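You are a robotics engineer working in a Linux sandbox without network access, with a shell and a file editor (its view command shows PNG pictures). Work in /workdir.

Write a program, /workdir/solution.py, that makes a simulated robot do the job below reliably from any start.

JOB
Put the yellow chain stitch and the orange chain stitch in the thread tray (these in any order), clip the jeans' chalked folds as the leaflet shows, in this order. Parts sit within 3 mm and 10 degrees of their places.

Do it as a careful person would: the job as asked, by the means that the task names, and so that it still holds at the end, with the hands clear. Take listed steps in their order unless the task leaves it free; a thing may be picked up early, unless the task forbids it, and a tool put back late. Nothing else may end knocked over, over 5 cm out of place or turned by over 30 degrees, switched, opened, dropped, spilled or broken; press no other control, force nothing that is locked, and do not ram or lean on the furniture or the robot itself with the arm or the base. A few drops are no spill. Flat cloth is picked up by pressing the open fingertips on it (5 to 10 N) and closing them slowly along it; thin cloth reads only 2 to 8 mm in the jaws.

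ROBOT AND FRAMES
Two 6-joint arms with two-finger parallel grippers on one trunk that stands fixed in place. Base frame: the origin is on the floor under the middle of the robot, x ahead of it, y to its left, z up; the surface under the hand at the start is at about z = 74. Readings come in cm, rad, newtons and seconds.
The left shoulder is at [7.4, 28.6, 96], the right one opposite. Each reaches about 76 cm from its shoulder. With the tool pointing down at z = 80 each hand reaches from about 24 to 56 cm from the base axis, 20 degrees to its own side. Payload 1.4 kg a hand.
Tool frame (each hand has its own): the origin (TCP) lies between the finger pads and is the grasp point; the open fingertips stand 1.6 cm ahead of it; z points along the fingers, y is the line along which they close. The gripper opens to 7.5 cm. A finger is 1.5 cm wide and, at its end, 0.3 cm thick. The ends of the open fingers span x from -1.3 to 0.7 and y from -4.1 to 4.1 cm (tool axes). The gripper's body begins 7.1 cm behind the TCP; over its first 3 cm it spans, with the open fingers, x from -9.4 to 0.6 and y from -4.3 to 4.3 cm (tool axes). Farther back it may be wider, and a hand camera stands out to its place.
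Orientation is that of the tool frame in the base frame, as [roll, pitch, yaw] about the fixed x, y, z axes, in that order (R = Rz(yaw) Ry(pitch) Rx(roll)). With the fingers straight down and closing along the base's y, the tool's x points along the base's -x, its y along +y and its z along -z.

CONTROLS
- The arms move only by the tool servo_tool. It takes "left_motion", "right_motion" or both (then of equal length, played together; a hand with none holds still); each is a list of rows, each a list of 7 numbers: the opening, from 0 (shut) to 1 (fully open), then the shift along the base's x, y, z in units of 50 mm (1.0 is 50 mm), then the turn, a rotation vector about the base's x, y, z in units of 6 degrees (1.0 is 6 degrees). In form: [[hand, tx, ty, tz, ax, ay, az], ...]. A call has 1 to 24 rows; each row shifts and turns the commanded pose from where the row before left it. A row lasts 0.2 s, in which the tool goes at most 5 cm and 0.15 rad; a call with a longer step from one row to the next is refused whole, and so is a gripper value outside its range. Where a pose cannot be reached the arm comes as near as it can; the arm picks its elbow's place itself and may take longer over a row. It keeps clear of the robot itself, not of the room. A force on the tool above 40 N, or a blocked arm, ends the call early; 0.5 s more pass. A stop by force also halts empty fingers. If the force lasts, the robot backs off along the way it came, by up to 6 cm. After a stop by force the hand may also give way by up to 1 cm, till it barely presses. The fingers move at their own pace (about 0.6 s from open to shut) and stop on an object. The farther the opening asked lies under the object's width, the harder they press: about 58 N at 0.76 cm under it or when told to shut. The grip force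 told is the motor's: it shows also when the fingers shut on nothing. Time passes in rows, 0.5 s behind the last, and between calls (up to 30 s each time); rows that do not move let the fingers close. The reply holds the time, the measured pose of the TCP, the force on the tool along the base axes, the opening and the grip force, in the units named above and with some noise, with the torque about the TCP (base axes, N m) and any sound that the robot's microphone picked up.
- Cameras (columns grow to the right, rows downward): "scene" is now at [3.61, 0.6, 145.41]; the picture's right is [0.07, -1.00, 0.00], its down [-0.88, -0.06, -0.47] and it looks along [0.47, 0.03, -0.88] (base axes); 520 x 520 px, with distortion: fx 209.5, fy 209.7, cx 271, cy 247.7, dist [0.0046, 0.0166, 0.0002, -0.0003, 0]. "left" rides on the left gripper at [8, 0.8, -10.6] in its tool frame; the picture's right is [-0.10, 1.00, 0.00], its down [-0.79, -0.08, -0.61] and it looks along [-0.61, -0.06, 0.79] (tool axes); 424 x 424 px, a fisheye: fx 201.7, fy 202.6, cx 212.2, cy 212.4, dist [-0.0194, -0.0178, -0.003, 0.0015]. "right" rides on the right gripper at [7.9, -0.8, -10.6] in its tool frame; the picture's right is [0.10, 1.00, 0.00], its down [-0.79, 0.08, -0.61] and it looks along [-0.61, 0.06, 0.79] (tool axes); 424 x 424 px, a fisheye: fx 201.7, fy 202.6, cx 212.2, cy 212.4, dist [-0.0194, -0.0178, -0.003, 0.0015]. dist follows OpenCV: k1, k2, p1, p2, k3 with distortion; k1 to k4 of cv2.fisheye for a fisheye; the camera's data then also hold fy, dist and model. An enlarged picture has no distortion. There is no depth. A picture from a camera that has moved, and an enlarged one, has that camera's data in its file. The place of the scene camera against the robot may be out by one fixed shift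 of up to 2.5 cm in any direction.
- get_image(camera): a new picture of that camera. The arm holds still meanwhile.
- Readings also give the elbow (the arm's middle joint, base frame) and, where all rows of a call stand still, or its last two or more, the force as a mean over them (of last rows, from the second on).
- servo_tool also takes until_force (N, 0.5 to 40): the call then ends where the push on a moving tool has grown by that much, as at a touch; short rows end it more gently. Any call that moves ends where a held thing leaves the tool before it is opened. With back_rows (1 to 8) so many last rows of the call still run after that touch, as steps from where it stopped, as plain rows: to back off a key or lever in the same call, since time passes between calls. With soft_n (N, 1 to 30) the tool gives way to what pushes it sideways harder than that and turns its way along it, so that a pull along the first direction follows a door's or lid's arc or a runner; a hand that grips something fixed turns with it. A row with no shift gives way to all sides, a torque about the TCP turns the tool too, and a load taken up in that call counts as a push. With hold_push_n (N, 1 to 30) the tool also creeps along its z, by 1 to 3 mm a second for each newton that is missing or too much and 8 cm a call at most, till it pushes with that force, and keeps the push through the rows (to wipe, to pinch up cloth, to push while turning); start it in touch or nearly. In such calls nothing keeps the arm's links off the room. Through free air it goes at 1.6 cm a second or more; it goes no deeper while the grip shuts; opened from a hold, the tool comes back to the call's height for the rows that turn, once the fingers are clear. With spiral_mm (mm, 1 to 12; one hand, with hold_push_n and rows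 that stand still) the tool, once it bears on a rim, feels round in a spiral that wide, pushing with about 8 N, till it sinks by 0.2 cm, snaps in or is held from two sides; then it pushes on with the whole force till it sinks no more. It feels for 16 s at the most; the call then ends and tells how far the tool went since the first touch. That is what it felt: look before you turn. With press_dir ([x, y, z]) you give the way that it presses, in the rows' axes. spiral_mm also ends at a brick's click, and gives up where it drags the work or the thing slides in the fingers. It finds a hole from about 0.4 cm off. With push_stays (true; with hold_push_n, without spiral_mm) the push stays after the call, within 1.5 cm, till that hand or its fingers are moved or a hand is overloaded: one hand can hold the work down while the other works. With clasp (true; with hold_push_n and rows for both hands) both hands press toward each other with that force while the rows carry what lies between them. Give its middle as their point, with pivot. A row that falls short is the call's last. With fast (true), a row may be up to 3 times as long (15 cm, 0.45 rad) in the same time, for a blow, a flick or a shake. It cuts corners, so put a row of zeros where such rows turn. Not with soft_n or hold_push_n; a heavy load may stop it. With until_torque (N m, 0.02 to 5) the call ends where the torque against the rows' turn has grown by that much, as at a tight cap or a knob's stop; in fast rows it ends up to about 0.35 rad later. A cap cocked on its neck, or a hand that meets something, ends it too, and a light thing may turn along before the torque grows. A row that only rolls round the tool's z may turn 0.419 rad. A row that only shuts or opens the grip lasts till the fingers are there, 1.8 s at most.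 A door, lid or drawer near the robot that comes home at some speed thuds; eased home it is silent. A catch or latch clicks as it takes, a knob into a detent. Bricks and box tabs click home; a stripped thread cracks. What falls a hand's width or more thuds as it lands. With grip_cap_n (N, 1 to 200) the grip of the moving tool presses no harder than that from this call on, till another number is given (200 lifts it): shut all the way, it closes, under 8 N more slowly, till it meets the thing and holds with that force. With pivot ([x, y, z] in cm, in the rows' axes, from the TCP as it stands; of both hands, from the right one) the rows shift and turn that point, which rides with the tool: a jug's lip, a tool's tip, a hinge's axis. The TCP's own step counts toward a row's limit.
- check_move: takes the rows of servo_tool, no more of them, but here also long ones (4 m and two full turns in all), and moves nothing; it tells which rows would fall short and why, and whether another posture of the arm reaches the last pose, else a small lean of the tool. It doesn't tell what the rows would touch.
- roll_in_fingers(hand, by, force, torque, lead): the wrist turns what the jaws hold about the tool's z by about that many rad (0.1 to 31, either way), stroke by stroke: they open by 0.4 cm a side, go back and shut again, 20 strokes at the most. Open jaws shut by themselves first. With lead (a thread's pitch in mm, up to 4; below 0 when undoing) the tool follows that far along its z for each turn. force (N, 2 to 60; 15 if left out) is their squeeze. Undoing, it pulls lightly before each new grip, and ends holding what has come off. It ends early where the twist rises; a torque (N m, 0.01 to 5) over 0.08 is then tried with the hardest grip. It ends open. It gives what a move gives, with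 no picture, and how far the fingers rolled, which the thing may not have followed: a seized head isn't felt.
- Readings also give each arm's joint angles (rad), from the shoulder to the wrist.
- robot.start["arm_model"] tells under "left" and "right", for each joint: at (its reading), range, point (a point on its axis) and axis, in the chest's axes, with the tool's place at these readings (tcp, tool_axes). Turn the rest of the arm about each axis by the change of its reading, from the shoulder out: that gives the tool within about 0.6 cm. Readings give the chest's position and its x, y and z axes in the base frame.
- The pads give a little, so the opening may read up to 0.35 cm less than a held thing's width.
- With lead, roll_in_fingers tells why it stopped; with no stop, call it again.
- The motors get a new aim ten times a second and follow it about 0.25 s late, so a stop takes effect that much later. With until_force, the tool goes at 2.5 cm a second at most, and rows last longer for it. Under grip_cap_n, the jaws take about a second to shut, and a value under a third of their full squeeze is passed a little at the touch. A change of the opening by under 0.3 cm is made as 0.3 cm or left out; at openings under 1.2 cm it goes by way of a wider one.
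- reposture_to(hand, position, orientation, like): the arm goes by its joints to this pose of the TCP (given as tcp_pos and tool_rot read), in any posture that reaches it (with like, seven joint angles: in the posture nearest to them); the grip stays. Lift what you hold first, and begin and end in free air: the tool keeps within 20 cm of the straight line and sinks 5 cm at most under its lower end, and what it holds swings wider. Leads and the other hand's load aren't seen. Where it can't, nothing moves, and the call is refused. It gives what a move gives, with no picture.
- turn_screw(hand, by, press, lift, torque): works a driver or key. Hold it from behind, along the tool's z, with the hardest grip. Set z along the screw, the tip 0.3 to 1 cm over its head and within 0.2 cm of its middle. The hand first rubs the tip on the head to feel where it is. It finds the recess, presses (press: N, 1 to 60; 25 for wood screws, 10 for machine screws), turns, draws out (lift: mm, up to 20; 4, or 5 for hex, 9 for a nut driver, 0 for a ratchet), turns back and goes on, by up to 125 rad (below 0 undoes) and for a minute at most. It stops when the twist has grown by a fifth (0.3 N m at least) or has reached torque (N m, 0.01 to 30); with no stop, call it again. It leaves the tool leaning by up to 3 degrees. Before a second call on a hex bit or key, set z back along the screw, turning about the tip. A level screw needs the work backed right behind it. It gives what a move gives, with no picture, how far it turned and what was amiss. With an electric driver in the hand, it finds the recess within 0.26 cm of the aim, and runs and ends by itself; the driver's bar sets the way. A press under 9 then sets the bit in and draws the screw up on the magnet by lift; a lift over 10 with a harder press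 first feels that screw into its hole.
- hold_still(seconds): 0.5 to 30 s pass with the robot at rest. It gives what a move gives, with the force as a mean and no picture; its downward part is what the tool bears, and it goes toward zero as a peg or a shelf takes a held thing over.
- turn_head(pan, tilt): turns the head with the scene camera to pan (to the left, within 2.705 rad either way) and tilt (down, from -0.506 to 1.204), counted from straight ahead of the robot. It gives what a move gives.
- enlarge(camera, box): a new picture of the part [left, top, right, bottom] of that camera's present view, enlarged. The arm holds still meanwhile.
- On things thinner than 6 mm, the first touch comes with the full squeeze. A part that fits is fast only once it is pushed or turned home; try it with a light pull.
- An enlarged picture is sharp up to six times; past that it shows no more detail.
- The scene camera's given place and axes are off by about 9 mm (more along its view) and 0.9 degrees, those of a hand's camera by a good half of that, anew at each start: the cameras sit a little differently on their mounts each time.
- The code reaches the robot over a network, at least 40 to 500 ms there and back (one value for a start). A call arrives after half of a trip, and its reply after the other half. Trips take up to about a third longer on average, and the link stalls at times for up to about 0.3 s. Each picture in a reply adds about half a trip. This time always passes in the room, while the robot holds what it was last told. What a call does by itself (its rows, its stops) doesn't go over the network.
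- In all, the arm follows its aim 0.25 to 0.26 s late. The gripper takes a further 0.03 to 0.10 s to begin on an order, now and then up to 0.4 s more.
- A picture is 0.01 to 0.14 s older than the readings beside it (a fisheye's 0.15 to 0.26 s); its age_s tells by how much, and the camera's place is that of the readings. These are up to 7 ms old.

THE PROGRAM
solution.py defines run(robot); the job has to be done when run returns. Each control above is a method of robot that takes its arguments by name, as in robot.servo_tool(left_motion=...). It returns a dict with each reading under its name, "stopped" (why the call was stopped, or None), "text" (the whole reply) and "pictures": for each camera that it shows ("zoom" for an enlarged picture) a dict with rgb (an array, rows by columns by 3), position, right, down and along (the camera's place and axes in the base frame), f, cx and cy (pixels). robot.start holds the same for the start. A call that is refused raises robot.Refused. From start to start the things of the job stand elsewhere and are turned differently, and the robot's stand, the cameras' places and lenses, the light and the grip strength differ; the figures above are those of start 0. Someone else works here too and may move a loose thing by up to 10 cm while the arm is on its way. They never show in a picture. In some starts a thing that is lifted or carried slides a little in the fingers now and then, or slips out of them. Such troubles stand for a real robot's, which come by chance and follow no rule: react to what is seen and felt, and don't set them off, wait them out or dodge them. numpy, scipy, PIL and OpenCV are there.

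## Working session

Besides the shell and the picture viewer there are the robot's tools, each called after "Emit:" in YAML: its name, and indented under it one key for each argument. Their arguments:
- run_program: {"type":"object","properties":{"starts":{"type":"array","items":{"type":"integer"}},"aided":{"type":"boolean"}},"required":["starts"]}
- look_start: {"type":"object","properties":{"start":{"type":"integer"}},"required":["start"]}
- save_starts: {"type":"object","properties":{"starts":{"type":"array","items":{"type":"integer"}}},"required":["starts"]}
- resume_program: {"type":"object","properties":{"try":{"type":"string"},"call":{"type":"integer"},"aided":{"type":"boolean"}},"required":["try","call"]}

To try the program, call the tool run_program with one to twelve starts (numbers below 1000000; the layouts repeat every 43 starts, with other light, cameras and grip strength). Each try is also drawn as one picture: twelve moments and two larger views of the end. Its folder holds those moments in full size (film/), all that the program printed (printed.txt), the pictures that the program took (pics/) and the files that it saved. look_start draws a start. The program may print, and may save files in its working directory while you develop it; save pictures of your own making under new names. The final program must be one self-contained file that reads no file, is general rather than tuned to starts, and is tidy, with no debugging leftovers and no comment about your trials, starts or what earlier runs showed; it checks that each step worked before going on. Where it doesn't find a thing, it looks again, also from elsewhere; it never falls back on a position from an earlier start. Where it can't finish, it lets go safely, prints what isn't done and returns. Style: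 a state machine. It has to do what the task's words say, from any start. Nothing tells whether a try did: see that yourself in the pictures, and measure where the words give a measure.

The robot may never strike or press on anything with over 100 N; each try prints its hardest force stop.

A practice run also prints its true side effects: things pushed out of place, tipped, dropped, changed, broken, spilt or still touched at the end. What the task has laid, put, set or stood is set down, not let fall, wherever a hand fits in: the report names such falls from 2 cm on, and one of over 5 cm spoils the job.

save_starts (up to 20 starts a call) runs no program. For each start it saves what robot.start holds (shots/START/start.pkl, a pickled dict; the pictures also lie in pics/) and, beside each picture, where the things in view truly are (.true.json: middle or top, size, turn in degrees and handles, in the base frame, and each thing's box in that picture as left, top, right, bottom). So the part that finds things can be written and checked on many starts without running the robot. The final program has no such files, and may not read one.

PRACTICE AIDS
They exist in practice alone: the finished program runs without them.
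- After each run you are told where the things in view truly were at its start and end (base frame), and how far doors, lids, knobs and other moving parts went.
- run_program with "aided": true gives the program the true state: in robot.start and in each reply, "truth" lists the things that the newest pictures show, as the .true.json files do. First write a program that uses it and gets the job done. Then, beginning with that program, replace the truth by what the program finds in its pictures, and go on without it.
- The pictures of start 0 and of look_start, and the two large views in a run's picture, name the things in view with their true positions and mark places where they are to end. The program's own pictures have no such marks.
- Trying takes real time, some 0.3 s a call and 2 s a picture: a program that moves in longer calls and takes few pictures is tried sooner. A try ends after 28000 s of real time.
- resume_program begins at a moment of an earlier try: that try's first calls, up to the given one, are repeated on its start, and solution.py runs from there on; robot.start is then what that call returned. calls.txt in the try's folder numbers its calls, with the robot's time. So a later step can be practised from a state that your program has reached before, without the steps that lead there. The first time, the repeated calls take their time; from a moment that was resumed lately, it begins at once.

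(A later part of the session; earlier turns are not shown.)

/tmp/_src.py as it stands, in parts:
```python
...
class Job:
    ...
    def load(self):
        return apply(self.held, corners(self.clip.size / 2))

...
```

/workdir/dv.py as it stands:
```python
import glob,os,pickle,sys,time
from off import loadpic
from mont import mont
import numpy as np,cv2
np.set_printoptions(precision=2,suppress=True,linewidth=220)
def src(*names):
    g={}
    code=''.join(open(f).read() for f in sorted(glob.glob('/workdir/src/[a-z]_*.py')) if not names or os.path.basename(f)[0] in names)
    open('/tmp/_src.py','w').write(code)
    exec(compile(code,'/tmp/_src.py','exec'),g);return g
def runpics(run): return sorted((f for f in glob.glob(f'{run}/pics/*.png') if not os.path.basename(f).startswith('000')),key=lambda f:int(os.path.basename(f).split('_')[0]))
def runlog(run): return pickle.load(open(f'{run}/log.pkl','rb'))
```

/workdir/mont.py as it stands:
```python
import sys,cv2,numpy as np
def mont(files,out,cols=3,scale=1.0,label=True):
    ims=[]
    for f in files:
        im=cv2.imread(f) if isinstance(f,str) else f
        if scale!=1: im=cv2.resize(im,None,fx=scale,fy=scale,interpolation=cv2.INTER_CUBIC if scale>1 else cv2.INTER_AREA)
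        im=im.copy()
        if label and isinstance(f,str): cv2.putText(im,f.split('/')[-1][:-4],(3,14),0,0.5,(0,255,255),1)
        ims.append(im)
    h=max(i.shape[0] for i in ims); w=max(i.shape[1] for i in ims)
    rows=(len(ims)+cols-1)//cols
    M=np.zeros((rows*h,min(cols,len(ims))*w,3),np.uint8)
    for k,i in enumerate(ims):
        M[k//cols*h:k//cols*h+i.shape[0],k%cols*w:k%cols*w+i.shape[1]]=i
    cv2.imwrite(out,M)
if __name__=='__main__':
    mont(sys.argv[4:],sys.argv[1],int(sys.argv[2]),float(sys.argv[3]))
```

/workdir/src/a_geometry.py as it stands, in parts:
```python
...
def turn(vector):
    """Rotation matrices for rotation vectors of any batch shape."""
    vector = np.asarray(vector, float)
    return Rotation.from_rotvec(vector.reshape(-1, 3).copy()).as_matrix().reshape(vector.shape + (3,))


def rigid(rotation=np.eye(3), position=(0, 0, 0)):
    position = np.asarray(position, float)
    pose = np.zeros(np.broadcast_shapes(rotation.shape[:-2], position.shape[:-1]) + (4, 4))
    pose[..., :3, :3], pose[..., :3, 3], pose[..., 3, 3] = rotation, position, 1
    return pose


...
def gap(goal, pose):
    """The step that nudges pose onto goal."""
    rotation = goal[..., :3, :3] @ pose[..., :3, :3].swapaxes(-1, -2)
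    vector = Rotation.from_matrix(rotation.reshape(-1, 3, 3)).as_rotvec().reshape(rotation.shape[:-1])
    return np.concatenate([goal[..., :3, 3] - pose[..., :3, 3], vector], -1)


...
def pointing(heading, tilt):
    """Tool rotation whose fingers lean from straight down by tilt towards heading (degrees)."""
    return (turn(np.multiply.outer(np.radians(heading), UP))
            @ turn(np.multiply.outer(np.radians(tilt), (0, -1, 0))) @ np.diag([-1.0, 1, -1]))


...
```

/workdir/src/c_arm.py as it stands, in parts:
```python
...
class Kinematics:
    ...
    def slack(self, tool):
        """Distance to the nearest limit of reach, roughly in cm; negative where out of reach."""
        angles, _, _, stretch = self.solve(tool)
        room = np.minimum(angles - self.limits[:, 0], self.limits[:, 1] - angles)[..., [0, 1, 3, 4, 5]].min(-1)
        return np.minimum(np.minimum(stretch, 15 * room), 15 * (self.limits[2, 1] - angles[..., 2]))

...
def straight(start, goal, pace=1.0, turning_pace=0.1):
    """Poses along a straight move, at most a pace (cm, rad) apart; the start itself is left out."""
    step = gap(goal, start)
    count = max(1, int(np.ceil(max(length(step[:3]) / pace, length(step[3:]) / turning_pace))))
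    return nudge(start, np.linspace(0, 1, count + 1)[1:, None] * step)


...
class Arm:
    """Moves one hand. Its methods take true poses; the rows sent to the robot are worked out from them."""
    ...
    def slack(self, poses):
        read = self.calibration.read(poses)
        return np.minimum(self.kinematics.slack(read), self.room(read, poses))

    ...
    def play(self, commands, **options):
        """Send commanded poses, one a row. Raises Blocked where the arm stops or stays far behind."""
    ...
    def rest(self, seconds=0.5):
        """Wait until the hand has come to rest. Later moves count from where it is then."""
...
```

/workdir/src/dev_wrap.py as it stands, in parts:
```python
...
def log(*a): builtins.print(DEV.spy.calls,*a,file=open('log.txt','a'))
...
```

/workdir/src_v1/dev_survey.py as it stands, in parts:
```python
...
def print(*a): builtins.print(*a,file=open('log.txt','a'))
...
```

```bash
cd /workdir && ls runs | tail -30; ls runs/031_start61; cat src/dev_wrap.py; cat dl.py; cat summ.py; ls shots | head -80
```

```text
029_start88
029_start89
029_start90
029_start91
029_start92
029_start93
030_start18
030_start19
030_start20
030_start21
030_start22
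030_start23
030_start24
030_start25
030_start26
030_start27
030_start28
030_start29
031_start61
031_start62
031_start63
031_start64
031_start65
031_start66
031_start67
031_start68
031_start69
031_start70
031_start71
031_start72
calls.txt
film
film.png
log.pkl
log.txt
moves.pkl
pics
printed.txt
solution.py


# ================= development wrapper
import pickle,builtins,time,traceback
np.set_printoptions(precision=2,suppress=True,linewidth=220)
DEG=np.r_[1,1,1,[57.3]*3]
class DEV: pass
def log(*a): builtins.print(DEV.spy.calls,*a,file=open('log.txt','a'))
class Spy:
    def __init__(s,robot):
        s.r=robot;s.start=robot.start;s.Refused=robot.Refused;s.n=0;s.truth={};s.calls=0;s.t=0;s.seen={};s.B=None;s.note(robot.start)
    def note(s,r):
        if 'truth' in r:
            s.truth=r['truth']
            for t in r['truth']:
                if 'board' in t['name']: s.B=np.array(t['centre'])*(1,1,0)
    def __getattr__(s,name):
        def f(**k):
            r=getattr(s.r,name)(**k);s.calls+=1;s.t=r.get('time_s',s.t)
            for p in r.get('pictures',{}).values(): p['n']=s.n;s.n+=1
            s.note(r)
            extra=[l for l in r['text'].split('\n') if not l.startswith(('left_','right_','chest','head','time_s','left joints','right joints','stops so far'))]
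            if name in('servo_tool','hold_still') and (extra or r['stopped']): log('   !!',r['stopped'],extra)
            return r
        return f
def true_clip(colour,p):
    if not DEV.spy.truth: return ''
    T=[t for t in DEV.spy.truth if colour in t['name'] and 'clip' in t['name']]
    if not T: return ''
    t=min(T,key=lambda t:length(np.array(t['centre'])-DEV.spy.B-p))
    return 'TRUE %s yaw %.0f tilt %.0f'%(np.array(t['centre'])-DEV.spy.B,t['yaw'],t['tilt'])
def desc(c):
    R=c.pose;k='S%.0f/%.0f'%(np.degrees(np.arctan2(R[1,0],R[0,0])),np.degrees(np.arccos(min(R[2,2],1)))) if R[2,2]>.7 else 'L%.0f%s'%(np.degrees(np.arctan2(R[1,2],R[0,2])),'w' if abs(R[2,1])>.7 else 'n')
    return '%s %s %s m%.2f'%(c.colour,c.position,k,c.match)
def tdesc(T): return '%s h%.0f t%.0f'%(T[:3,3],np.degrees(np.arctan2(-T[1,0],-T[0,0])),np.degrees(np.arcsin(-T[2,0])))
def hook(owner,name,after):
    f=getattr(owner,name) if not isinstance(owner,dict) else owner[name]
    def g(*a,**k):
        r=f(*a,**k);after(r,*a,**k);return r
    if isinstance(owner,dict): owner[name]=g
    else: setattr(owner,name,g)
REC=[]
def record(views,**k):
    st=DEV.job.station
    REC.append(dict(call=DEV.spy.calls,n=[v.picture.get('n') for v in views],pose=views[0].pose,tray=st.tray,truth=DEV.spy.truth,B=getattr(DEV.spy,'B',None),state=DEV.state,clips=[(c.colour,c.pose) for c in st.clips],**k));pickle.dump(REC,open('log.pkl','wb'))
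def on_look(views,st,arm,*regions,held=None):
    cal=arm.calibration
    log('  look',arm.side,'pics',[v.picture['n'] for v in views],'OK' if not st.unlocated else 'FAILED','pred',gap(views[0].pose,DEV.guess)*DEG,'tries',DEV.fits)
    record(views,eye=cal.eye(),w=arm.width(),side=arm.side,read=arm.reading(),good=not st.unlocated,guess=DEV.guess,held=DEV.job.held,tool=arm.pose(),cal=(cal.values,cal.stand))
_locate=Station.locate
def locate(self,views,*a):
    DEV.guess=views[0].pose;DEV.fits=0;DEV.fix=_locate(self,views,*a);return DEV.fix
Station.locate=locate
def on_fit(r,*a): DEV.fits+=1
hook(globals(),'fit_lines',on_fit)
hook(Station,'look',on_look)
hook(Station,'look_past',lambda v,st,arm,p:record([v],bodies=arm.bodies(),held=DEV.job.held,tool=arm.pose(),colour=DEV.job.clip.colour,goal=DEV.job.goal))
hook(Station,'overview',lambda r,st:(log('  overview',[v.picture['n'] for v in st.overviews]),record(st.overviews)))
hook(Station,'find_board',lambda r,st,a:log('  board',r,'tries',getattr(DEV,'fits',0),getattr(DEV.spy,'B',None),'scene at',st.scene.pose[:3,3]))
def on_tray(r,v,tray):
    if r is None: log('  notray')
    elif r is not tray: log('  tray',(gap(r,np.eye(4))*DEG)[[0,1,5]])
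hook(globals(),'fit_tray',on_tray)
hook(globals(),'find_strands',lambda S,V,t:log('  strands',*['n%d out%d %s..%s'%(len(s),(beyond_rim(s,DEV.job.station.tray)>.3).sum(),s.min(0).round(1),s.max(0).round(1)) for s in S]))
hook(ClipFinder,'best',lambda c,f,p:DEV.state=='inspect_clips' and log('  best',len(f.views),c and desc(c),c and true_clip(c.colour,c.position)))
hook(Job,'add_missing',lambda r,j,*a:[log('  unseen',desc(c),true_clip(c.colour,c.position)) for c in j.unseen])
hook(globals(),'refit_held',lambda c,V,tool,clip,*a:log('  held',(inverse(tool)@c.pose)[:3,3],'change',(gap(c.pose,clip.pose)*DEG).round(2),desc(c),true_clip(c.colour,c.position)))
def on_refine(r,*a,**k): DEV.match=r[1].match;DEV.found=r[1]
hook(ClipFinder,'refine',on_refine)
def on_shift(r,arm,step,*a):
    if DEV.verbose: log('    shift',step,'->',arm.pose()[:3,3],'lead',arm.lead(),'F',arm.readings[arm.side+'_ft_force'],'w',arm.width())
hook(Arm,'shift',on_shift)
hook(Arm,'play',lambda r,arm,c,**k:DEV.leads and len(c)>3 and log('      play',len(c),tdesc(arm.pose()),'lead',arm.lead(),'slack %.1f'%arm.kinematics.slack(np.array(c)).min()))
DEV.leads=False
MOVES=[]
def on_move(r,arm,c=None,**k):
    MOVES.append(dict(call=DEV.spy.calls,side=arm.side,state=DEV.state,n=len(c) if hasattr(c,'__len__') else 0,tail=np.array(c[-6:]) if hasattr(c,'__len__') else None,command=arm.command,read=arm.reading(),true=arm.pose(),q=arm.readings[arm.side+'_joint angles'],F=arm.readings[arm.side+'_ft_force'],w=arm.width()))
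hook(Arm,'play',on_move);hook(Arm,'rest',on_move)
hook(Arm,'grip',lambda r,arm,o,**k:log('  grip',o,'->',arm.width(),tdesc(arm.pose())))
def on_state(name):
    f=getattr(Job,name)
    def g(self):
        DEV.state=name;t0=time.process_time();log(name,'t=%.0f'%DEV.spy.t)
        try: r=f(self)
        except Exception as e:
            log('  EXC',repr(e))
            if not isinstance(e,(Blocked,Stuck)): log(traceback.format_exc())
            raise
        if name=='reach_clip': log('  hover',desc(DEV.found),true_clip(self.clip.colour,self.clip.position))
        if name in('choose_clip','reach_thread') and self.grasp: log('  grasp',self.grasp.arm.side,tdesc(self.grasp.tool),'w',self.grasp.width,'cost %.1f'%self.grasp.cost,'cpu %.1f'%(time.process_time()-t0))
        if name=='carry_clip' and self.goal is not None: log('  goal',desc(Clip(self.clip.colour,self.goal)))
        if name=='check_clip': log('  CHECK',desc(DEV.found),'placed',len(self.placed),true_clip(self.clip.colour,self.clip.position))
        if DEV.stop(self,name): return None
        return r
    g.__name__=name;setattr(Job,name,g)
for _n in 'survey find_thread reach_thread pinch_thread pull_thread lift_thread lay_thread find_clips sweep inspect_clips choose_clip reach_clip grip_clip carry_clip back_off feed_clip set_clip release_clip check_clip final_check let_go recover give_up'.split(): on_state(_n)
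DEV.verbose=False;DEV.stop=lambda job,name:False;DEV.setup=lambda job:None
def run(robot):
    DEV.spy=Spy(robot);DEV.job=Job(DEV.spy);DEV.setup(DEV.job);DEV.job.run();pickle.dump(MOVES,open('moves.pkl','wb'));log('END t=%.0f cpu %.0f'%(DEV.spy.t,time.process_time()))
from dv import *
globals().update(src())
def load(run):
    P=runpics(run);LOG=pickle.load(open(run+'/log.pkl','rb'))
    def views(e):
        V=[View(loadpic(P[n]),e['pose']) for n in e['n']]
        if 'w' in e:
            for v in V: v.hide_hand(e['w'],e['eye'])
        return V
    return LOG,views
def ortho(v,x0,x1,y0,y1,z,res):
    X=lattice(np.arange(x1,x0,-res),np.arange(y1,y0,-res),(z,)).reshape(len(np.arange(x1,x0,-res)),-1,3)
    return np.clip(sample(v.rgb,v.project(X.reshape(-1,3))).reshape(X.shape)[...,::-1],0,255).astype(np.uint8).copy()
def pics(run,ns,out='m1.png',cols=4,scale=1):
    P=runpics(run);mont([P[n] for n in ns],out,cols,scale)
import sys,re,glob
for d in sys.argv[1:]:
    L=[l for l in open(d+'/log.txt') if l[0].isdigit()]
    S=[l.split()[1] for l in L if re.match(r'\d+ [a-z_]+ t=',l)]
    n=lambda s:S.count(s)
    print(d,'thr',n('pinch_thread'),'/',n('find_thread'),'grips',n('grip_clip'),'checks',n('check_clip'),'finds',n('find_clips'),'sweep',n('sweep'),'surv',n('survey'),'letgo',n('let_go'),'rec',n('recover'),'FAILED',sum('FAILED' in l for l in L),'trays',sum(l.split()[1]=='tray' for l in L),L[-1].strip())
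    for i,l in enumerate(L):
        if 'EXC' in l or ('hover' in l and 'find_clips' in L[i+1]) or (l.split()[1]=='tray' and int(l.split()[0])>20): print('    ',l.strip()[:130])
0
1
10
11
2
3
4
5
6
7
8
9
```

View /workdir/runs/031_start61/film.png

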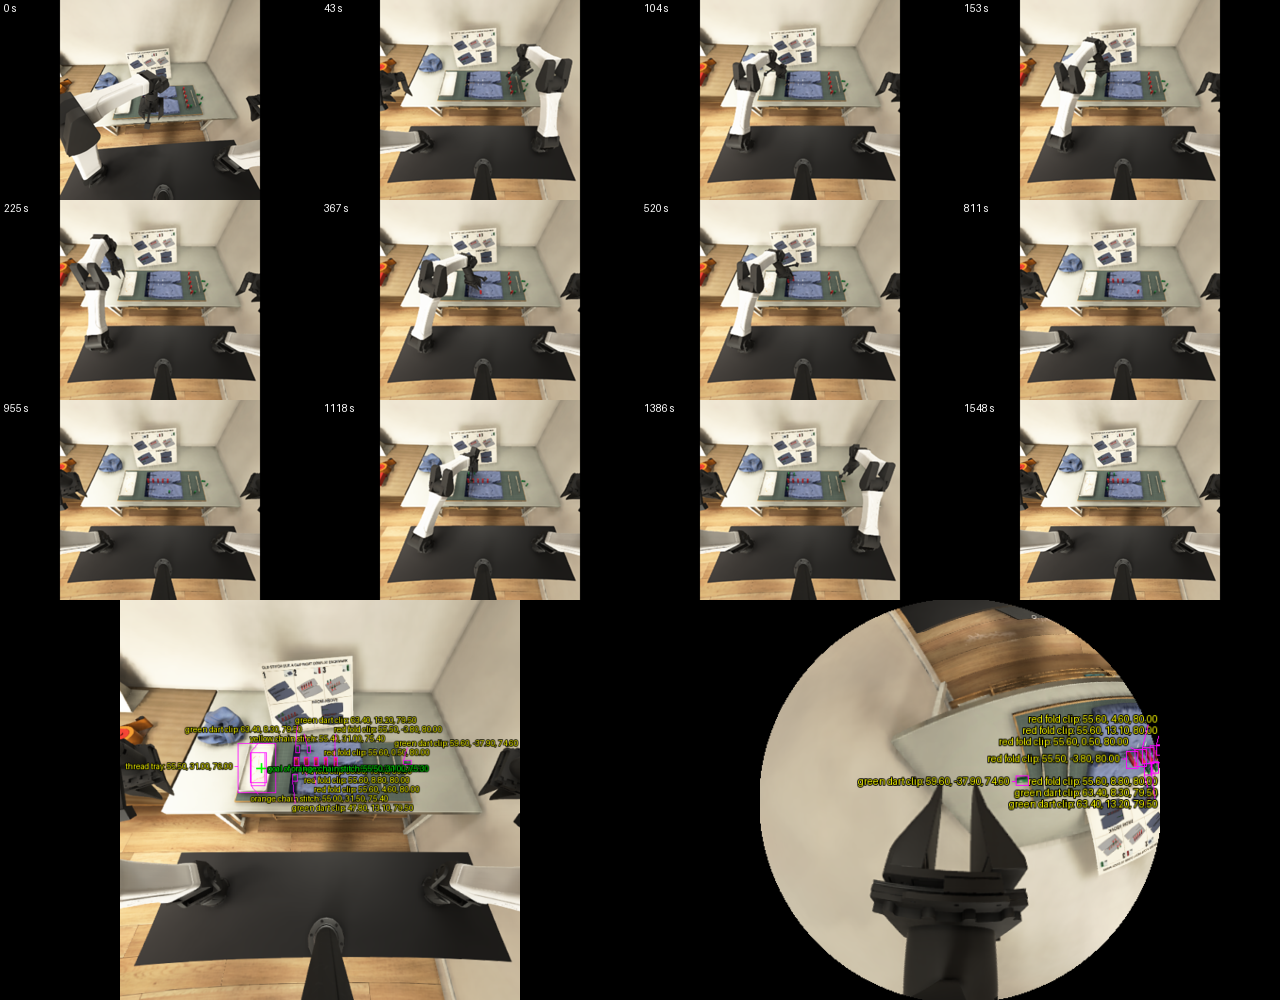

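```bash
cd /workdir && grep -v "shift" runs/031_start61/log.txt | cut -c1-200 | awk '$1>440' | head -60; cat dv.py fake.py
```

```text
442   look right pics [167, 168] OK pred [-0.1   0.12 -0.03  0.01 -0.09 -0.03] tries 1
442   hover red [-11.1  -12.99  79.91] S-59/1 m0.93 TRUE [-11.1 -13.   80. ] yaw -60 tilt 1
442 grip_clip t=825
445   grip 0 -> 1.06 [-11.35 -12.43  81.96] h122 t-24
445 carry_clip t=832
448   goal red [ 0.   -4.84 80.  ] S90/0 m1.00
448 feed_clip t=846
452   look right pics [169, 170] OK pred [-0.09 -0.03 -0.11 -0.12  0.14  0.24] tries 1
453   held [-0.33 -0.    2.03] change [ 0.   -0.1   0.06 -0.02 -0.   -0.  ] red [-0.26 -4.9  82.46] S91/1 m0.96 TRUE [-0.3 -4.9 82.5] yaw 91 tilt 1
459 set_clip t=859
462   look right pics [172, 173] OK pred [-0.02 -0.02  0.05  0.1   0.06 -0.05] tries 1
463   held [-0.32 -0.    2.01] change [-0.   -0.    0.02 -0.05 -0.   -0.  ] red [ 0.01 -4.83 80.73] S91/1 m0.96 TRUE [ 0.  -4.8 80.7] yaw 91 tilt 1
467 release_clip t=868
468   grip 2.5 -> 2.46 [-0.03 -5.34 81.97] h-89 t-25
469 check_clip t=872
474   look right pics [175, 176] OK pred [ 0.01  0.01 -0.08 -0.09 -0.06  0.02] tries 1
479   overview [177, 178, 179]
479   CHECK red [ 0.04 -4.81 80.  ] S90/1 m0.98 placed 5 TRUE [ 0.  -4.8 80. ] yaw 91 tilt 0
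479 choose_clip t=885
479   grasp right [ -7.85 -36.87  78.43] h38 t18 w 1.1 cost 6.4 cpu 13.2
479 reach_clip t=885
483   look right pics [180, 181] OK pred [-0.02  0.   -0.01  0.1   0.   -0.12] tries 1
483   hover green [ -7.66 -36.76  76.7 ] S39/0 m0.97 TRUE [ -7.6 -36.8  76.7] yaw 39 tilt 0
483 grip_clip t=907
486   grip 0 -> 1.06 [ -7.87 -36.83  78.34] h39 t18
486 carry_clip t=914
487   goal green [-11.   -6.   79.5] S30/0 m1.00
487 feed_clip t=920
490   look right pics [182, 183] OK pred [ 0.03 -0.05  0.04  0.   -0.05  0.03] tries 1
491   held [0.26 0.   1.69] change [ 0.03  0.02 -0.05  0.25 -0.42 -0.  ] green [-10.87  -5.77  80.49] S31/1 m0.97 TRUE [-10.9  -5.8  80.5] yaw 31 tilt 1
497 set_clip t=932
500   look right pics [185, 186] OK pred [-0.   -0.03 -0.01  0.03  0.   -0.06] tries 1
501   held [0.27 0.   1.69] change [-0.01 -0.01 -0.    0.02 -0.03 -0.  ] green [-11.16  -6.06  79.98] S31/0 m0.96 TRUE [-11.2  -6.1  80. ] yaw 30 tilt 0
505 release_clip t=941
506   grip 2.5 -> 2.46 [-11.26  -6.09  81.09] h30 t18
507 check_clip t=945
510   look right pics [188, 189] OK pred [-0.06  0.07 -0.04 -0.   -0.11  0.07] tries 1
515   overview [190, 191, 192]
515   CHECK green [-11.04  -5.89  79.41] S30/1 m0.97 placed 5 TRUE [-11.1  -5.9  79.5] yaw 30 tilt 0
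515 choose_clip t=954
515   grasp left [-11.29  -5.49  81.06] h-61 t30 w 1.3 cost 4.4 cpu 0.1
515 reach_clip t=954
520   look left pics [193, 194] OK pred [ 0.13  0.11 -0.05  0.21 -0.05  0.13] tries 1
520   hover green [-11.09  -5.92  79.41] S26/1 m0.92 TRUE [-11.1  -5.9  79.5] yaw 30 tilt 0
520 grip_clip t=967
523   grip 0 -> 1.24 [-11.33  -5.45  80.98] h-61 t30
523 carry_clip t=974
525   goal green [ 7.8 12.2 79.5] S90/0 m1.00
525 feed_clip t=981
528   look left pics [195, 196] OK pred [-0.19 -0.11  0.03 -0.04  0.07 -0.08] tries 1
529   held [ 0.27 -0.    1.58] change [ 0.04 -0.    0.07  0.03  2.03 -0.  ] green [ 7.38 11.95 80.97] S89/3 m0.98 TRUE [ 7.5 11.9 80.9] yaw 88 tilt 1
540 set_clip t=999
544   look left pics [198, 199] OK pred [ 0.03  0.03  0.04  0.06 -0.04 -0.07] tries 1
545   held [0.27 0.   1.57] change [-0.    0.    0.01  0.    1.04 -0.  ] green [ 7.66 12.23 79.65] S90/1 m0.98 TRUE [ 7.8 12.2 79.6] yaw 89 tilt 2
549 release_clip t=1010
550   grip 2.7 -> 2.75 [ 7.3  12.12 80.95] h0 t32
551 check_clip t=1014
554   look left pics [201, 202] OK pred [-0.    0.04 -0.03 -0.08  0.05  0.04] tries 1
559   overview [203, 204, 205]
559   CHECK green [ 7.77 12.22 79.51] S89/2 m0.89 placed 6 TRUE [ 7.8 12.2 79.5] yaw 89 tilt 0
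import glob,os,pickle,sys,time
from off import loadpic
from mont import mont
import numpy as np,cv2
np.set_printoptions(precision=2,suppress=True,linewidth=220)
def src(*names):
    g={}
    code=''.join(open(f).read() for f in sorted(glob.glob('/workdir/src/[a-z]_*.py')) if not names or os.path.basename(f)[0] in names)
    open('/tmp/_src.py','w').write(code)
    exec(compile(code,'/tmp/_src.py','exec'),g);return g
def runpics(run): return sorted((f for f in glob.glob(f'{run}/pics/*.png') if not os.path.basename(f).startswith('000')),key=lambda f:int(os.path.basename(f).split('_')[0]))
def runlog(run): return pickle.load(open(f'{run}/log.pkl','rb'))
from dl import *
st=pickle.load(open('shots/0/start.pkl','rb'))
class R:
    start=st
def fake_arm(LOG,side,call):
    e=[e for e in LOG if e['call']<=call and e.get('side')==side and 'cal' in e][-1]
    a=Arm(R,side);c=a.calibration;c.values,c.stand=e['cal'];c.nominal_eye=nudge(e['eye'],np.zeros(6));c.values=c.values.copy();c.values[18:]=0
    a.command=e['read'];a.sent=[];a.play=lambda cm,**k:a.sent.append(np.array(cm))
    return a,e
def tdesc(T): return '%s h%.0f t%.0f'%(T[:3,3],np.degrees(np.arctan2(-T[1,0],-T[0,0])),np.degrees(np.arcsin(-T[2,0])))
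```

```bash
cd /workdir && cat > t50.py <<'EOF'
import glob,pickle,numpy as np,re
L={}
for d in sorted(glob.glob('runs/*_start*')):
    k=int(d.split('start')[1])%43
    try: LOG=pickle.load(open(d+'/log.pkl','rb'))
    except Exception as e: continue
    if not isinstance(LOG,list) or not LOG or not isinstance(LOG[0],dict): continue
    for e in LOG[:2]:
        t=e.get('truth')
        if t and e.get('B') is not None and sum('clip' in x['name'] for x in t)==9 and k not in L:
            L[k]=(e['B'],[(x['name'][:5],np.array(x['centre'])-e['B'],x['yaw'],x['tilt']) for x in t if 'clip' in x['name']],d)
pickle.dump(L,open('layouts.pkl','wb'))
for k in sorted(L):
    B,C,d=L[k]
    print(k,B[:2],' | '.join('%.1f %.1f %s%.0f'%(p[0],p[1],'S' if t<20 else 'L',y) for n,p,y,t in C if n=='green'),'   reds',[ (round(p[0],1),round(p[1],1),round(y)) for n,p,y,t in C if n!='green'][:2], sum(t>20 for n,p,y,t in C if n!='green'))
EOF
python t50.py
```

```text
0 [40.5  6. ] -4.4 -38.9 L22 | -13.1 -35.3 S57 | -2.6 -29.7 S-175 | -1.2 -40.8 S-157    reds [(np.float64(-10.0), np.float64(-25.0), 0), (np.float64(-5.0), np.float64(-25.0), 0)] 0
1 [50.5 -9. ] -3.7 -39.7 S-22 | 2.4 -29.4 S166 | -9.4 -41.4 S-2 | 9.3 -38.9 L-53    reds [(np.float64(-10.0), np.float64(-25.0), 0), (np.float64(-5.0), np.float64(-25.0), 0)] 0
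2 [45.5 -4. ] -11.1 -38.1 S-72 | -1.3 -46.4 S-91 | -5.4 -44.8 S152 | 2.4 -38.9 L176    reds [(np.float64(-10.0), np.float64(-25.0), 0), (np.float64(-5.0), np.float64(-25.0), 0)] 0
3 [45.5  1. ] -15.0 -31.5 S-110 | 10.1 -29.2 S43 | -15.2 -36.8 S-18 | -11.6 -29.4 S-52    reds [(np.float64(-10.0), np.float64(-25.0), 0), (np.float64(-5.0), np.float64(-25.0), 0)] 0
4 [50.5 -4. ] 6.9 -35.3 S180 | -10.7 -33.9 S113 | 3.3 -28.0 S-170 | 5.1 -39.7 S-133    reds [(np.float64(-10.0), np.float64(-25.0), 0), (np.float64(-5.0), np.float64(-25.0), 0)] 0
5 [45.5 -9. ] -12.1 -34.8 S-9 | 12.1 -30.5 S-166 | 6.7 -35.5 S118 | 6.7 -44.4 S45    reds [(np.float64(-10.0), np.float64(-25.0), 0), (np.float64(-5.0), np.float64(-25.0), 0)] 0
6 [35.5 -9. ] -14.1 -33.8 S14 | -1.6 -39.6 L66 | 13.0 -27.6 S65 | 2.8 -29.8 S-10    reds [(np.float64(-10.0), np.float64(-25.0), 0), (np.float64(-5.0), np.float64(-25.0), 0)] 0
7 [45.5  1. ] 1.0 -28.6 S-147 | -1.7 -36.3 S-44 | 11.2 -34.0 S-20 | 9.4 -44.3 S172    reds [(np.float64(-10.0), np.float64(-25.0), 0), (np.float64(-5.0), np.float64(-25.0), 0)] 0
8 [40.5  6. ] 6.3 -46.8 S-92 | 3.5 -38.1 S94 | 12.8 -24.9 S2 | -13.9 -34.2 S96    reds [(np.float64(-10.0), np.float64(-25.0), 0), (np.float64(-5.0), np.float64(-25.0), 0)] 0
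9 [50.5  6. ] 6.7 -28.6 S-87 | 13.1 -38.3 S90 | -12.7 -36.0 S174 | 5.8 -46.3 S-18    reds [(np.float64(-10.0), np.float64(-25.0), 0), (np.float64(-5.0), np.float64(-25.0), 0)] 0
10 [45.5 -9. ] -8.0 -39.5 L121 | -0.4 -42.7 S-6 | 10.9 -33.9 S-134 | -15.7 -31.3 S145    reds [(np.float64(-10.0), np.float64(-25.0), 0), (np.float64(-5.0), np.float64(-25.0), 0)] 0
11 [45.5  6. ] -12.5 -28.2 S159 | 9.7 -28.6 S54 | -12.9 -35.6 S-145 | -15.4 -31.0 S69    reds [(np.float64(-10.0), np.float64(-25.0), 0), (np.float64(-5.0), np.float64(-25.0), 0)] 0
12 [50.5 11. ] -3.5 -28.0 S53 | -6.9 -42.9 S52 | -13.7 -34.5 S-34 | -9.7 -29.0 S29    reds [(np.float64(-10.0), np.float64(-25.0), 0), (np.float64(-5.0), np.float64(-25.0), 0)] 0
13 [50.5  1. ] -13.5 -30.9 S-32 | -10.3 -36.7 S-90 | -7.1 -42.7 S-135 | -3.0 -41.5 S111    reds [(np.float64(-10.0), np.float64(-25.0), 0), (np.float64(-5.0), np.float64(-25.0), 0)] 0
14 [50.5  1. ] 13.4 -39.9 S-152 | 1.7 -42.5 S-54 | -12.7 -34.0 S-103 | 7.3 -42.5 S-143    reds [(np.float64(-10.0), np.float64(-25.0), 0), (np.float64(-5.0), np.float64(-25.0), 0)] 0
15 [45.5 -4. ] 10.7 -35.9 S51 | -10.6 -42.0 S179 | 7.8 -36.9 S-79 | -5.2 -42.1 S38    reds [(np.float64(-10.0), np.float64(-25.0), 0), (np.float64(-5.0), np.float64(-25.0), 0)] 0
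16 [45.5 11. ] -8.9 -39.0 L115 | -8.2 -31.0 S-70 | 10.5 -35.6 S142 | -13.1 -29.0 S10    reds [(np.float64(-10.0), np.float64(-25.0), 0), (np.float64(-5.0), np.float64(-25.0), 0)] 0
17 [35.5 -9. ] 11.3 -38.3 S110 | 3.0 -44.0 S-173 | -12.6 -36.9 S-57 | -15.7 -32.1 S53    reds [(np.float64(-10.0), np.float64(-25.0), 0), (np.float64(-5.0), np.float64(-25.0), 0)] 0
18 [55.5  1. ] -9.6 -28.0 S125 | -1.0 -40.6 S-133 | 4.1 -38.9 L-5 | -7.6 -36.8 S39    reds [(np.float64(-10.0), np.float64(-25.0), 0), (np.float64(-5.0), np.float64(-25.0), 0)] 0
19 [35.5  1. ] -4.9 -43.8 S137 | -13.9 -33.0 S-27 | -1.1 -28.9 S138 | 5.0 -40.6 S-86    reds [(np.float64(-10.0), np.float64(-25.0), 0), (np.float64(-5.0), np.float64(-25.0), 0)] 0
20 [50.5  6. ] 5.5 -39.4 L121 | 7.4 -43.6 S-43 | 11.9 -27.9 S-83 | -6.7 -35.9 S-91    reds [(np.float64(-10.0), np.float64(-25.0), 0), (np.float64(-5.0), np.float64(-25.0), 0)] 0
21 [45.5  6. ] -0.7 -35.7 S170 | 10.2 -35.9 S113 | -13.2 -30.7 S148 | 7.1 -41.0 S81    reds [(np.float64(-10.0), np.float64(-25.0), 0), (np.float64(-5.0), np.float64(-25.0), 0)] 0
22 [50.5  6. ] 3.3 -34.1 S-89 | -9.9 -39.9 L167 | 12.1 -36.2 S-25 | 0.2 -30.7 S-87    reds [(np.float64(-10.0), np.float64(-25.0), 0), (np.float64(-5.0), np.float64(-25.0), 0)] 0
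23 [35.5  1. ] -1.4 -38.5 S175 | 4.8 -33.5 S173 | 12.3 -35.5 S121 | -7.1 -39.4 S-125    reds [(np.float64(-10.0), np.float64(-25.0), 0), (np.float64(-5.0), np.float64(-25.0), 0)] 0
24 [45.5 -9. ] -14.8 -25.2 S50 | -13.3 -33.1 S12 | 9.4 -42.2 S-137 | -6.6 -27.6 S-155    reds [(np.float64(-10.0), np.float64(-25.0), 0), (np.float64(-5.0), np.float64(-25.0), 0)] 0
25 [35.5 11. ] -5.3 -38.4 S13 | 1.4 -31.4 S-46 | -14.0 -29.8 S126 | 11.6 -36.7 S49    reds [(np.float64(-10.0), np.float64(-25.0), 0), (np.float64(-5.0), np.float64(-25.0), 0)] 0
26 [40.5 -9. ] -10.2 -30.0 S151 | 12.1 -29.4 S-146 | 9.4 -36.5 S-23 | 12.5 -43.5 S-5    reds [(np.float64(-10.0), np.float64(-25.0), 0), (np.float64(-5.0), np.float64(-25.0), 0)] 0
27 [40.5 -4. ] 4.0 -46.0 S157 | -5.1 -41.4 S-171 | -9.6 -27.9 S-175 | 0.4 -42.1 S-113    reds [(np.float64(-10.0), np.float64(-25.0), 0), (np.float64(-5.0), np.float64(-25.0), 0)] 0
28 [50.5 -9. ] -10.5 -38.7 L-73 | -7.0 -29.0 S77 | 7.0 -43.1 S-163 | 3.9 -30.1 S-175    reds [(np.float64(-10.0), np.float64(-25.0), 0), (np.float64(-5.0), np.float64(-25.0), 0)] 0
29 [40.5  1. ] -1.1 -44.9 S-111 | 12.2 -28.0 S-64 | 5.1 -42.5 S165 | -14.3 -31.3 S-31    reds [(np.float64(-10.0), np.float64(-25.0), 0), (np.float64(-5.0), np.float64(-25.0), 0)] 0
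```

```bash
cd /workdir && grep -v "shift" runs/031_start62/log.txt | cut -c1-400 | grep -n -B6 -A12 "reach" | grep -B8 -A8 "out of reach" | head -50; python - <<'EOF'
import pickle
st=pickle.load(open('/workdir/shots/0/start.pkl','rb'))
import pprint
pprint.pprint(st['arm_model']['right'],width=200)
EOF
```

```text
--
291-518 check_clip t=710
292-522   look left pics [190, 191] OK pred [ 0.02 -0.03 -0.    0.    0.01 -0.05] tries 1
293-527   overview [192, 193, 194]
294-527   CHECK green [-7.71 12.2  79.51] S-89/1 m0.95 placed 8 TRUE [-7.8 12.1 79.5] yaw -90 tilt 0
295-527 choose_clip t=720
296-527   grasp right [-14.1  -33.06  78.45] h-29 t12 w 1.1 cost 2.5 cpu 0.1
297:527 reach_clip t=720
298:528    !! None ["right hand out of reach, approached as far as the arm can: row 10 (row 10: the arm would meet the robot's body; short by 1.8 cm and 0.0 rad)"]
299-529   EXC Blocked('the hand stayed behind')
300-529 recover t=725
301-529 let_go t=725
302-530 find_clips t=727
303-534   overview [195, 196, 197]
304-534 inspect_clips t=729
305-534 choose_clip t=729
306-534   grasp right [-14.1  -33.06  78.45] h-29 t12 w 1.1 cost 2.5 cpu 0.1
307:534 reach_clip t=729
308:535    !! None ["right hand out of reach, approached as far as the arm can: row 9 (row 9: the arm would meet the robot's body; short by 1.2 cm and 0.0 rad)"]
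309-536   EXC Blocked('the hand stayed behind')
310-536 recover t=736
311-536 let_go t=736
312-537 find_clips t=738
313-541   overview [198, 199, 200]
314-541 inspect_clips t=740
315-541 choose_clip t=740
316-541   grasp right [-14.1  -33.06  78.45] h-29 t12 w 1.1 cost 2.5 cpu 0.1
317:541 reach_clip t=740
318:542    !! None ["right hand out of reach, approached as far as the arm can: row 9 (row 9: the arm would meet the robot's body; short by 1.4 cm and 0.0 rad)"]
319-543   EXC Blocked('the hand stayed behind')
320-543 recover t=746
321-543 let_go t=746
322-544 find_clips t=748
323-548   overview [201, 202, 203]
324-548 inspect_clips t=751
325-548 choose_clip t=751
326-548   grasp right [-14.1  -33.06  78.45] h-29 t12 w 1.1 cost 2.5 cpu 0.1
327:548 reach_clip t=751
328:549    !! None ["right hand out of reach, approached as far as the arm can: row 9 (row 9: the arm would meet the robot's body; short by 1.0 cm and 0.0 rad)"]
329-550   EXC Blocked('the hand stayed behind')
330-550 recover t=757
331-550 let_go t=757
332-551 find_clips t=759
333-555   overview [204, 205, 206]
334-555 inspect_clips t=762
335-555 choose_clip t=762
336-555   grasp right [-14.1  -33.06  78.45] h-29 t12 w 1.1 cost 2.5 cpu 0.1
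337:555 reach_clip t=762
338:556    !! None ["right hand out of reach, approached as far as the arm can: row 9 (row 9: the arm would meet the robot's body; short by 1.6 cm and 0.0 rad)"]
339-557   EXC Blocked('the hand stayed behind')
{'at': [0.29444, 0.25342, 0.0, 1.56748, 1.31877, 1.56469, 0.29566],
 'axis': [[0.0, 0.0, 1.0], [-0.2902, 0.957, 0.0], [0.0, 0.0, 0.0], [-0.2902, 0.957, 0.0], [-0.2902, 0.957, 0.0], [-0.957, -0.2902, -0.0019], [0.0, 0.0063, -1.0]],
 'point': [[6.0, -30.0, -4.09], [7.91, -29.42, 0.0], [7.91, -29.42, 0.0], [14.25, -27.5, 25.56], [38.38, -20.18, 25.31], [42.18, -19.03, 17.91], [38.4, -20.15, 14.38]],
 'range': [[-2.58309, 3.01942], [-1.53589, 2.05949], [0.0, 0.0], [0.03491, 3.05433], [-1.53589, 1.53589], [0.03491, 3.10669], [-2.05949, 2.05949]],
 'slides': [False, False, False, False, False, False, False],
 'tcp': [34.0, -20.07, 1.28],
 'tool_axes': [[-1.0, 0.0013, 0.0], [0.0013, 1.0, 0.0063], [0.0, 0.0063, -1.0]]}
```

```bash
cd /workdir && cat body.py | head -80; grep -l check_move *.py src/*.py src_v1/* runs/*/solution.py 2>/dev/null | head; ls runs | head -30
```

```text
def run(robot):
    b = Bot(robot)
    b.go('left', [58, 13, 87], tool(5, 50), g=1)
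    for X, h in (([71.5, 8.5, 80], 42), ([68, 27, 80], 65)):
        zoomat(b, 'left', X, h)
    b.go('left', [57, 24, 87], tool(12, 50), g=1)
    zoomat(b, 'left', [68, 27, 80], 65)
runs/020_start2/solution.py
002_start0
003_start0
004_start0
004_start3
005_start0
006_start0
007_start0
008_start0
009_start0
010_start0
011_start6
014_start1
015_start10
015_start2
015_start43
015_start5
015_start8
016_start0
017_start0
018_start0
019_start1
019_start2
019_start3
019_start6
020_start2
021_start6
022_start1
022_start2
022_start3
022_start6
```

```bash
cd /workdir && python t41.py runs/031_start62 526 536 | cut -c1-250; cat t41.py
```

```text
529 reach_cl 0 true [-11.17 -34.31  85.25] lead [0. 0. 0.] rot [0. 0. 0.] F [ 2. -1.  1.] q [-0.182, -0.211, 2.531, 0.648, 1.646, 0.333]
530 let_go 6 true [-11.93 -34.09  89.45] lead [ 0.77 -0.22  0.27] rot [-0.16 -1.21 -0.09] F [ 1. -0. -2.] q [-0.176, -0.302, 2.412, 0.88, 1.648, 0.337]
531 find_cli 9 true [ -8.59 -44.33 100.98] lead [ 0.9  -0.22  0.2 ] rot [ 0.06 -1.41 -0.09] F [ 0.  1. -1.] q [-0.534, -0.147, 1.834, 1.211, 1.581, -0.016]
536 reach_cl 0 true [-11.3  -34.95  85.77] lead [0. 0. 0.] rot [0. 0. 0.] F [ 2. -0.  2.] q [-0.211, -0.195, 2.496, 0.691, 1.642, 0.302]
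from dl import *
import sys
run,a,b=sys.argv[1],int(sys.argv[2]),int(sys.argv[3])
M=pickle.load(open(run+'/moves.pkl','rb'))
np.set_printoptions(precision=2,suppress=True,linewidth=250)
for m in M:
    if a<=m['call']<=b:
        g=gap(m['command'],m['read'])
        print(m['call'],m['state'][:8],m['n'],'true',m['true'][:3,3],'lead',g[:3],'rot',g[3:]*57.3,'F',np.array(m['F']).round(0),'q',np.array(m['q'])[[0,1,3,4,5,6]].round(3).tolist())
```

```bash
cd /workdir && cat runs/020_start2/solution.py | tail -50; head -c 1500 runs/020_start2/printed.txt; ls runs/020_start2
```

```text
def on_shift(r,arm,step,*a):
    if DEV.verbose: log('    shift',step,'->',arm.pose()[:3,3],'lead',arm.lead(),'F',arm.readings[arm.side+'_ft_force'],'w',arm.width())
hook(Arm,'shift',on_shift)
hook(Arm,'play',lambda r,arm,c,**k:DEV.leads and len(c)>3 and log('      play',len(c),tdesc(arm.pose()),'lead',arm.lead(),'slack %.1f'%arm.kinematics.slack(np.array(c)).min()))
DEV.leads=False
hook(Arm,'grip',lambda r,arm,o,**k:log('  grip',o,'->',arm.width(),tdesc(arm.pose())))
def on_state(name):
    f=getattr(Job,name)
    def g(self):
        DEV.state=name;t0=time.process_time();log(name,'t=%.0f'%DEV.spy.t)
        try: r=f(self)
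        except Exception as e:
            log('  EXC',repr(e))
            if not isinstance(e,(Blocked,Lost,Stuck)): log(traceback.format_exc())
            raise
        if name in('choose_clip','reach_clip','reach_thread') and self.grasp: log('  grasp',self.grasp.arm.side,tdesc(self.grasp.tool),'w',self.grasp.width,'cost %.1f'%self.grasp.cost,'cpu %.1f'%(time.process_time()-t0))
        if name=='carry_clip': log('  goal',desc(Clip(self.clip.colour,self.goal)))
        if name=='check_clip': log('  CHECK',desc(self.clip),'m%.2f'%DEV.match,'placed',sorted(self.placed),true_clip(self.clip.colour,self.clip.position))
        if DEV.stop(self,name): return None
        return r
    g.__name__=name;setattr(Job,name,g)
for _n in 'survey find_thread reach_thread pinch_thread pull_thread lay_thread find_clips sweep inspect_clips choose_clip reach_clip grip_clip carry_clip set_clip check_clip final_check recover start_over give_up'.split(): on_state(_n)
DEV.verbose=False;DEV.stop=lambda job,name:False;DEV.setup=lambda job:None
def run(robot):
    DEV.spy=Spy(robot);DEV.job=Job(DEV.spy);DEV.setup(DEV.job);DEV.job.run();log('END t=%.0f cpu %.0f'%(DEV.spy.t,time.process_time()))
def experiment(self):
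    st=self.station;st.park(*st.arms);arm=st.right;out=[]
    for y in (-25,-3,8):
      for h in (0,40,-40):
        for t in (30,45,55):
          for z in (78,82):
            a=rigid(pointing(h,t),(48,y,z));b=rigid(pointing(h,t),(18,y,z))
            first=gap(a,arm.command)/np.repeat([5,np.radians(6)],3)
            rows=[[.3,*map(float,first)]]+[[.3,-1.3/5,0,0,0,0,0]]*23
            try: r=arm.robot.check_move(right_motion=rows)['text']
            except arm.robot.Refused as e: r='REF '+str(e)
            out.append((y,h,t,z,r))
    pickle.dump(out,open('cm.pkl','wb'))
    def truth():
        r=arm.robot.get_image(camera='scene');log([(t['name'],t.get('centre'),t.get('yaw')) for t in r['truth'] if 'jeans on' in t['name'] or 'tray' in t['name'] or 'board' in t['name']])
    truth()
    for arm,p,d in ((st.right,(-8,-20.5,76.6),(0,1,0)),(st.left,(-8,22.3,77.2),(0,1,0))):
        arm.opening=0;T=arm.leaning(np.array(p),0);st.go(arm,raised(T,6));st.look(arm);arm.glide(T);arm.settle(T)
        for k in range(5):
            r=arm.robot.servo_tool(**{arm.side+'_motion':[[0,0,.05,0,0,0,0]]*4+[[0]*7]*2});arm.readings=r
            log(arm.side,arm.pose()[:3,3],r[arm.side+'_ft_force'],r['stopped'])
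            if length(r[arm.side+'_ft_force'])>20 or r['stopped']: break
        r=arm.robot.servo_tool(**{arm.side+'_motion':[[0,0,-.1,0,0,0,0]]*(2*k+2)+[[0]*7]*2});arm.readings=r;arm.rest()
        arm.glide(raised(arm.pose(),8));st.park(arm);truth()
Job.find_thread=experiment
Not done: the chain stitches are not both in the thread tray.
Not done: no red clip sits right at the mark at x = 0.0, y = 12.0 cm.
Not done: no red clip sits right at the mark at x = 0.0, y = 7.8 cm.
Not done: no red clip sits right at the mark at x = 0.0, y = 3.6 cm.
Not done: no red clip sits right at the mark at x = 0.0, y = -0.6 cm.
Not done: no red clip sits right at the mark at x = 0.0, y = -4.8 cm.
Not done: no green clip sits right at the mark at x = 7.8, y = 12.2 cm.
Not done: no green clip sits right at the mark at x = 7.8, y = 7.3 cm.
Not done: no green clip sits right at the mark at x = -7.8, y = 12.2 cm.
Not done: no green clip sits right at the mark at x = -7.8, y = 7.3 cm.
calls.txt
cm.pkl
film
film.png
log.pkl
log.txt
pics
printed.txt
solution.py
```

```bash
cd /workdir && python - <<'EOF'
import pickle
out=pickle.load(open('runs/020_start2/cm.pkl','rb'))
for o in out[:4]+out[20:22]: print(o[:4],o[4][:900]);print()
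EOF
```

```text
(-25, 0, 30, 78) right hand would fall short: row 15, 16, 17, 18, 19, 20, 21, 22, 23, 24 (row 15: the arm would meet the robot's body; short by 1.6 cm and 0.0 rad; no clear posture reaches the last pose from here)

(-25, 0, 30, 82) right hand would fall short: row 19, 20, 21, 22, 23, 24 (row 19: the arm would meet the robot's body; short by 0.6 cm and 0.0 rad; no clear posture reaches the last pose from here; it does with the tool turned by [-0.314, 0.367, -0.192] rad about the base axes)

(-25, 0, 45, 78) right hand would fall short: row 14, 15, 16, 17, 18, 19, 20, 21, 22, 23, 24 (row 14: the arm would meet the robot's body; short by 1.2 cm and 0.0 rad; no clear posture reaches the last pose from here)

(-25, 0, 45, 82) right hand would fall short: row 14, 15, 16, 17, 18, 19, 20, 21, 22, 23, 24 (row 14: the arm would meet the robot's body; short by 1.2 cm and 0.0 rad; no clear posture reaches the last pose from here)

(-3, 0, 45, 78) right hand would fall short: row 14, 15, 16, 17, 18, 19, 20, 21, 22, 23, 24 (row 14: the arm would meet the robot's body; short by 1.3 cm and 0.0 rad; no clear posture reaches the last pose from here)

(-3, 0, 45, 82) right hand would fall short: row 14, 15, 16, 17, 18, 19, 20, 21, 22, 23, 24 (row 14: the arm would meet the robot's body; short by 1.3 cm and 0.0 rad; no clear posture reaches the last pose from here; it does with the tool turned by [0.0, 0.524, 0.0] rad about the base axes)
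```

```bash
cd /workdir && cat src/a_geometry.py src/b_view.py src/c_arm.py > solution.py && cat >> solution.py <<'EOF'

import pickle
def run(robot):
    rng=np.random.default_rng(1);out=[]
    for side,sg in (('right',1),('left',-1)):
        arm=Arm(robot,side)
        arm.play(list(straight(arm.command,rigid(pointing(0,15),(36,-30*sg,92)),3)));arm.rest()
    for side,sg,n in (('right',1,500),('left',-1,150)):
        arm=Arm(robot,side);arm.rest()
        k=0
        while k<n:
            y=rng.uniform(-55,15)*sg;z=rng.uniform(75,90);h=rng.uniform(-130,130);t=rng.uniform(-35,55);roll=rng.choice([0,rng.uniform(-.4,.4)])
            R=pointing(h,t)@turn((roll,0,0))
            xs=38-np.arange(24)*1.2
            P=rigid(R,np.c_[xs,np.full(24,y),np.full(24,z)])
            s=arm.kinematics.slack(P)
            if (s[:16]<.3).any(): continue
            k+=1
            first=gap(P[0],arm.command)/np.repeat([5,np.radians(6)],3)
            g=float(rng.choice([.35,.35,.7]))
            rows=[[g,*map(float,first)]]+[[g,-1.2/5,0,0,0,0,0]]*23
            try: r=robot.check_move(**{side+'_motion':rows})['text']
            except robot.Refused as e: r='REF '+str(e)
            out.append((side,P,s,g,r))
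    pickle.dump(out,open('cm.pkl','wb'))
EOF
```

```text
(no output)
```

Emit:
run_program:
  starts: [0]
  aided: true

```text
start 0: the program ran to its end; ended at 209 s after 660 calls; force stops 0; side effects: none; picture: runs/032_start0/film.png
truly, at the start (base frame, cm): yellow chain stitch middle [39.1, 11.1, 77.5]; tray top [40.5, 36.0, 75.3], turned 0.0 degrees; orange chain stitch middle [41.9, 11.1, 77.5]; red fold clip middle [30.5, -19.0, 77.2], turned 0.0 degrees; red fold clip middle [35.5, -19.0, 77.2], turned 0.0 degrees; red fold clip middle [40.5, -19.0, 77.2], turned 0.0 degrees; red fold clip middle [45.5, -19.0, 77.2], turned 0.0 degrees; red fold clip middle [50.5, -19.0, 77.2], turned 0.0 degrees; green dart clip middle [36.1, -32.9, 74.6], turned 22.0 degrees; green dart clip middle [27.4, -29.3, 76.7], turned 57.0 degrees; green dart clip middle [37.9, -23.7, 76.7], turned -175.0 degrees; green dart clip middle [39.3, -34.8, 75.8], turned -157.0 degrees; jeans on the padded form middle [40.5, 4.5, 77.2], turned -90.0 degrees; unpicking board middle [40.5, 6.0, 75.0], turned -90.0 degrees; thread tray middle [40.5, 36.0, 76.0], turned 0.0 degrees
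truly, at the end (base frame, cm): yellow chain stitch middle [39.1, 11.1, 77.5]; tray top [40.5, 36.0, 75.3], turned 0.0 degrees; red fold clip middle [30.5, -19.0, 77.2], turned 0.0 degrees; red fold clip middle [35.5, -19.0, 77.2], turned 0.0 degrees; red fold clip middle [40.5, -19.0, 77.2], turned 0.0 degrees; red fold clip middle [45.5, -19.0, 77.2], turned 0.0 degrees; red fold clip middle [50.5, -19.0, 77.2], turned 0.0 degrees; green dart clip middle [36.1, -32.9, 74.6], turned 22.0 degrees; green dart clip middle [27.4, -29.3, 76.7], turned 57.0 degrees; green dart clip middle [37.9, -23.7, 76.7], turned -175.0 degrees; green dart clip middle [39.3, -34.8, 75.8], turned -157.0 degrees; thread tray middle [40.5, 36.0, 76.0], turned 0.0 degrees; unpicking board middle [40.5, 6.0, 75.0], turned -90.0 degrees; jeans on the padded form middle [40.5, 4.5, 77.2], turned -90.0 degrees; taking-in leaflet middle [74.5, 18.9, 87.3], turned -77.0 degrees; small blue jeans middle [64.9, 58.4, 77.0], its own corners (two of the hem, then the upper outer ends) [[64.2, 59.5, 74.2], [56.6, 58.7, 74.6], [54.6, 53.0, 75.6], [64.3, 64.3, 80.1]], the middle of its top edge [65.2, 57.1, 77.6], 22% lying open
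```

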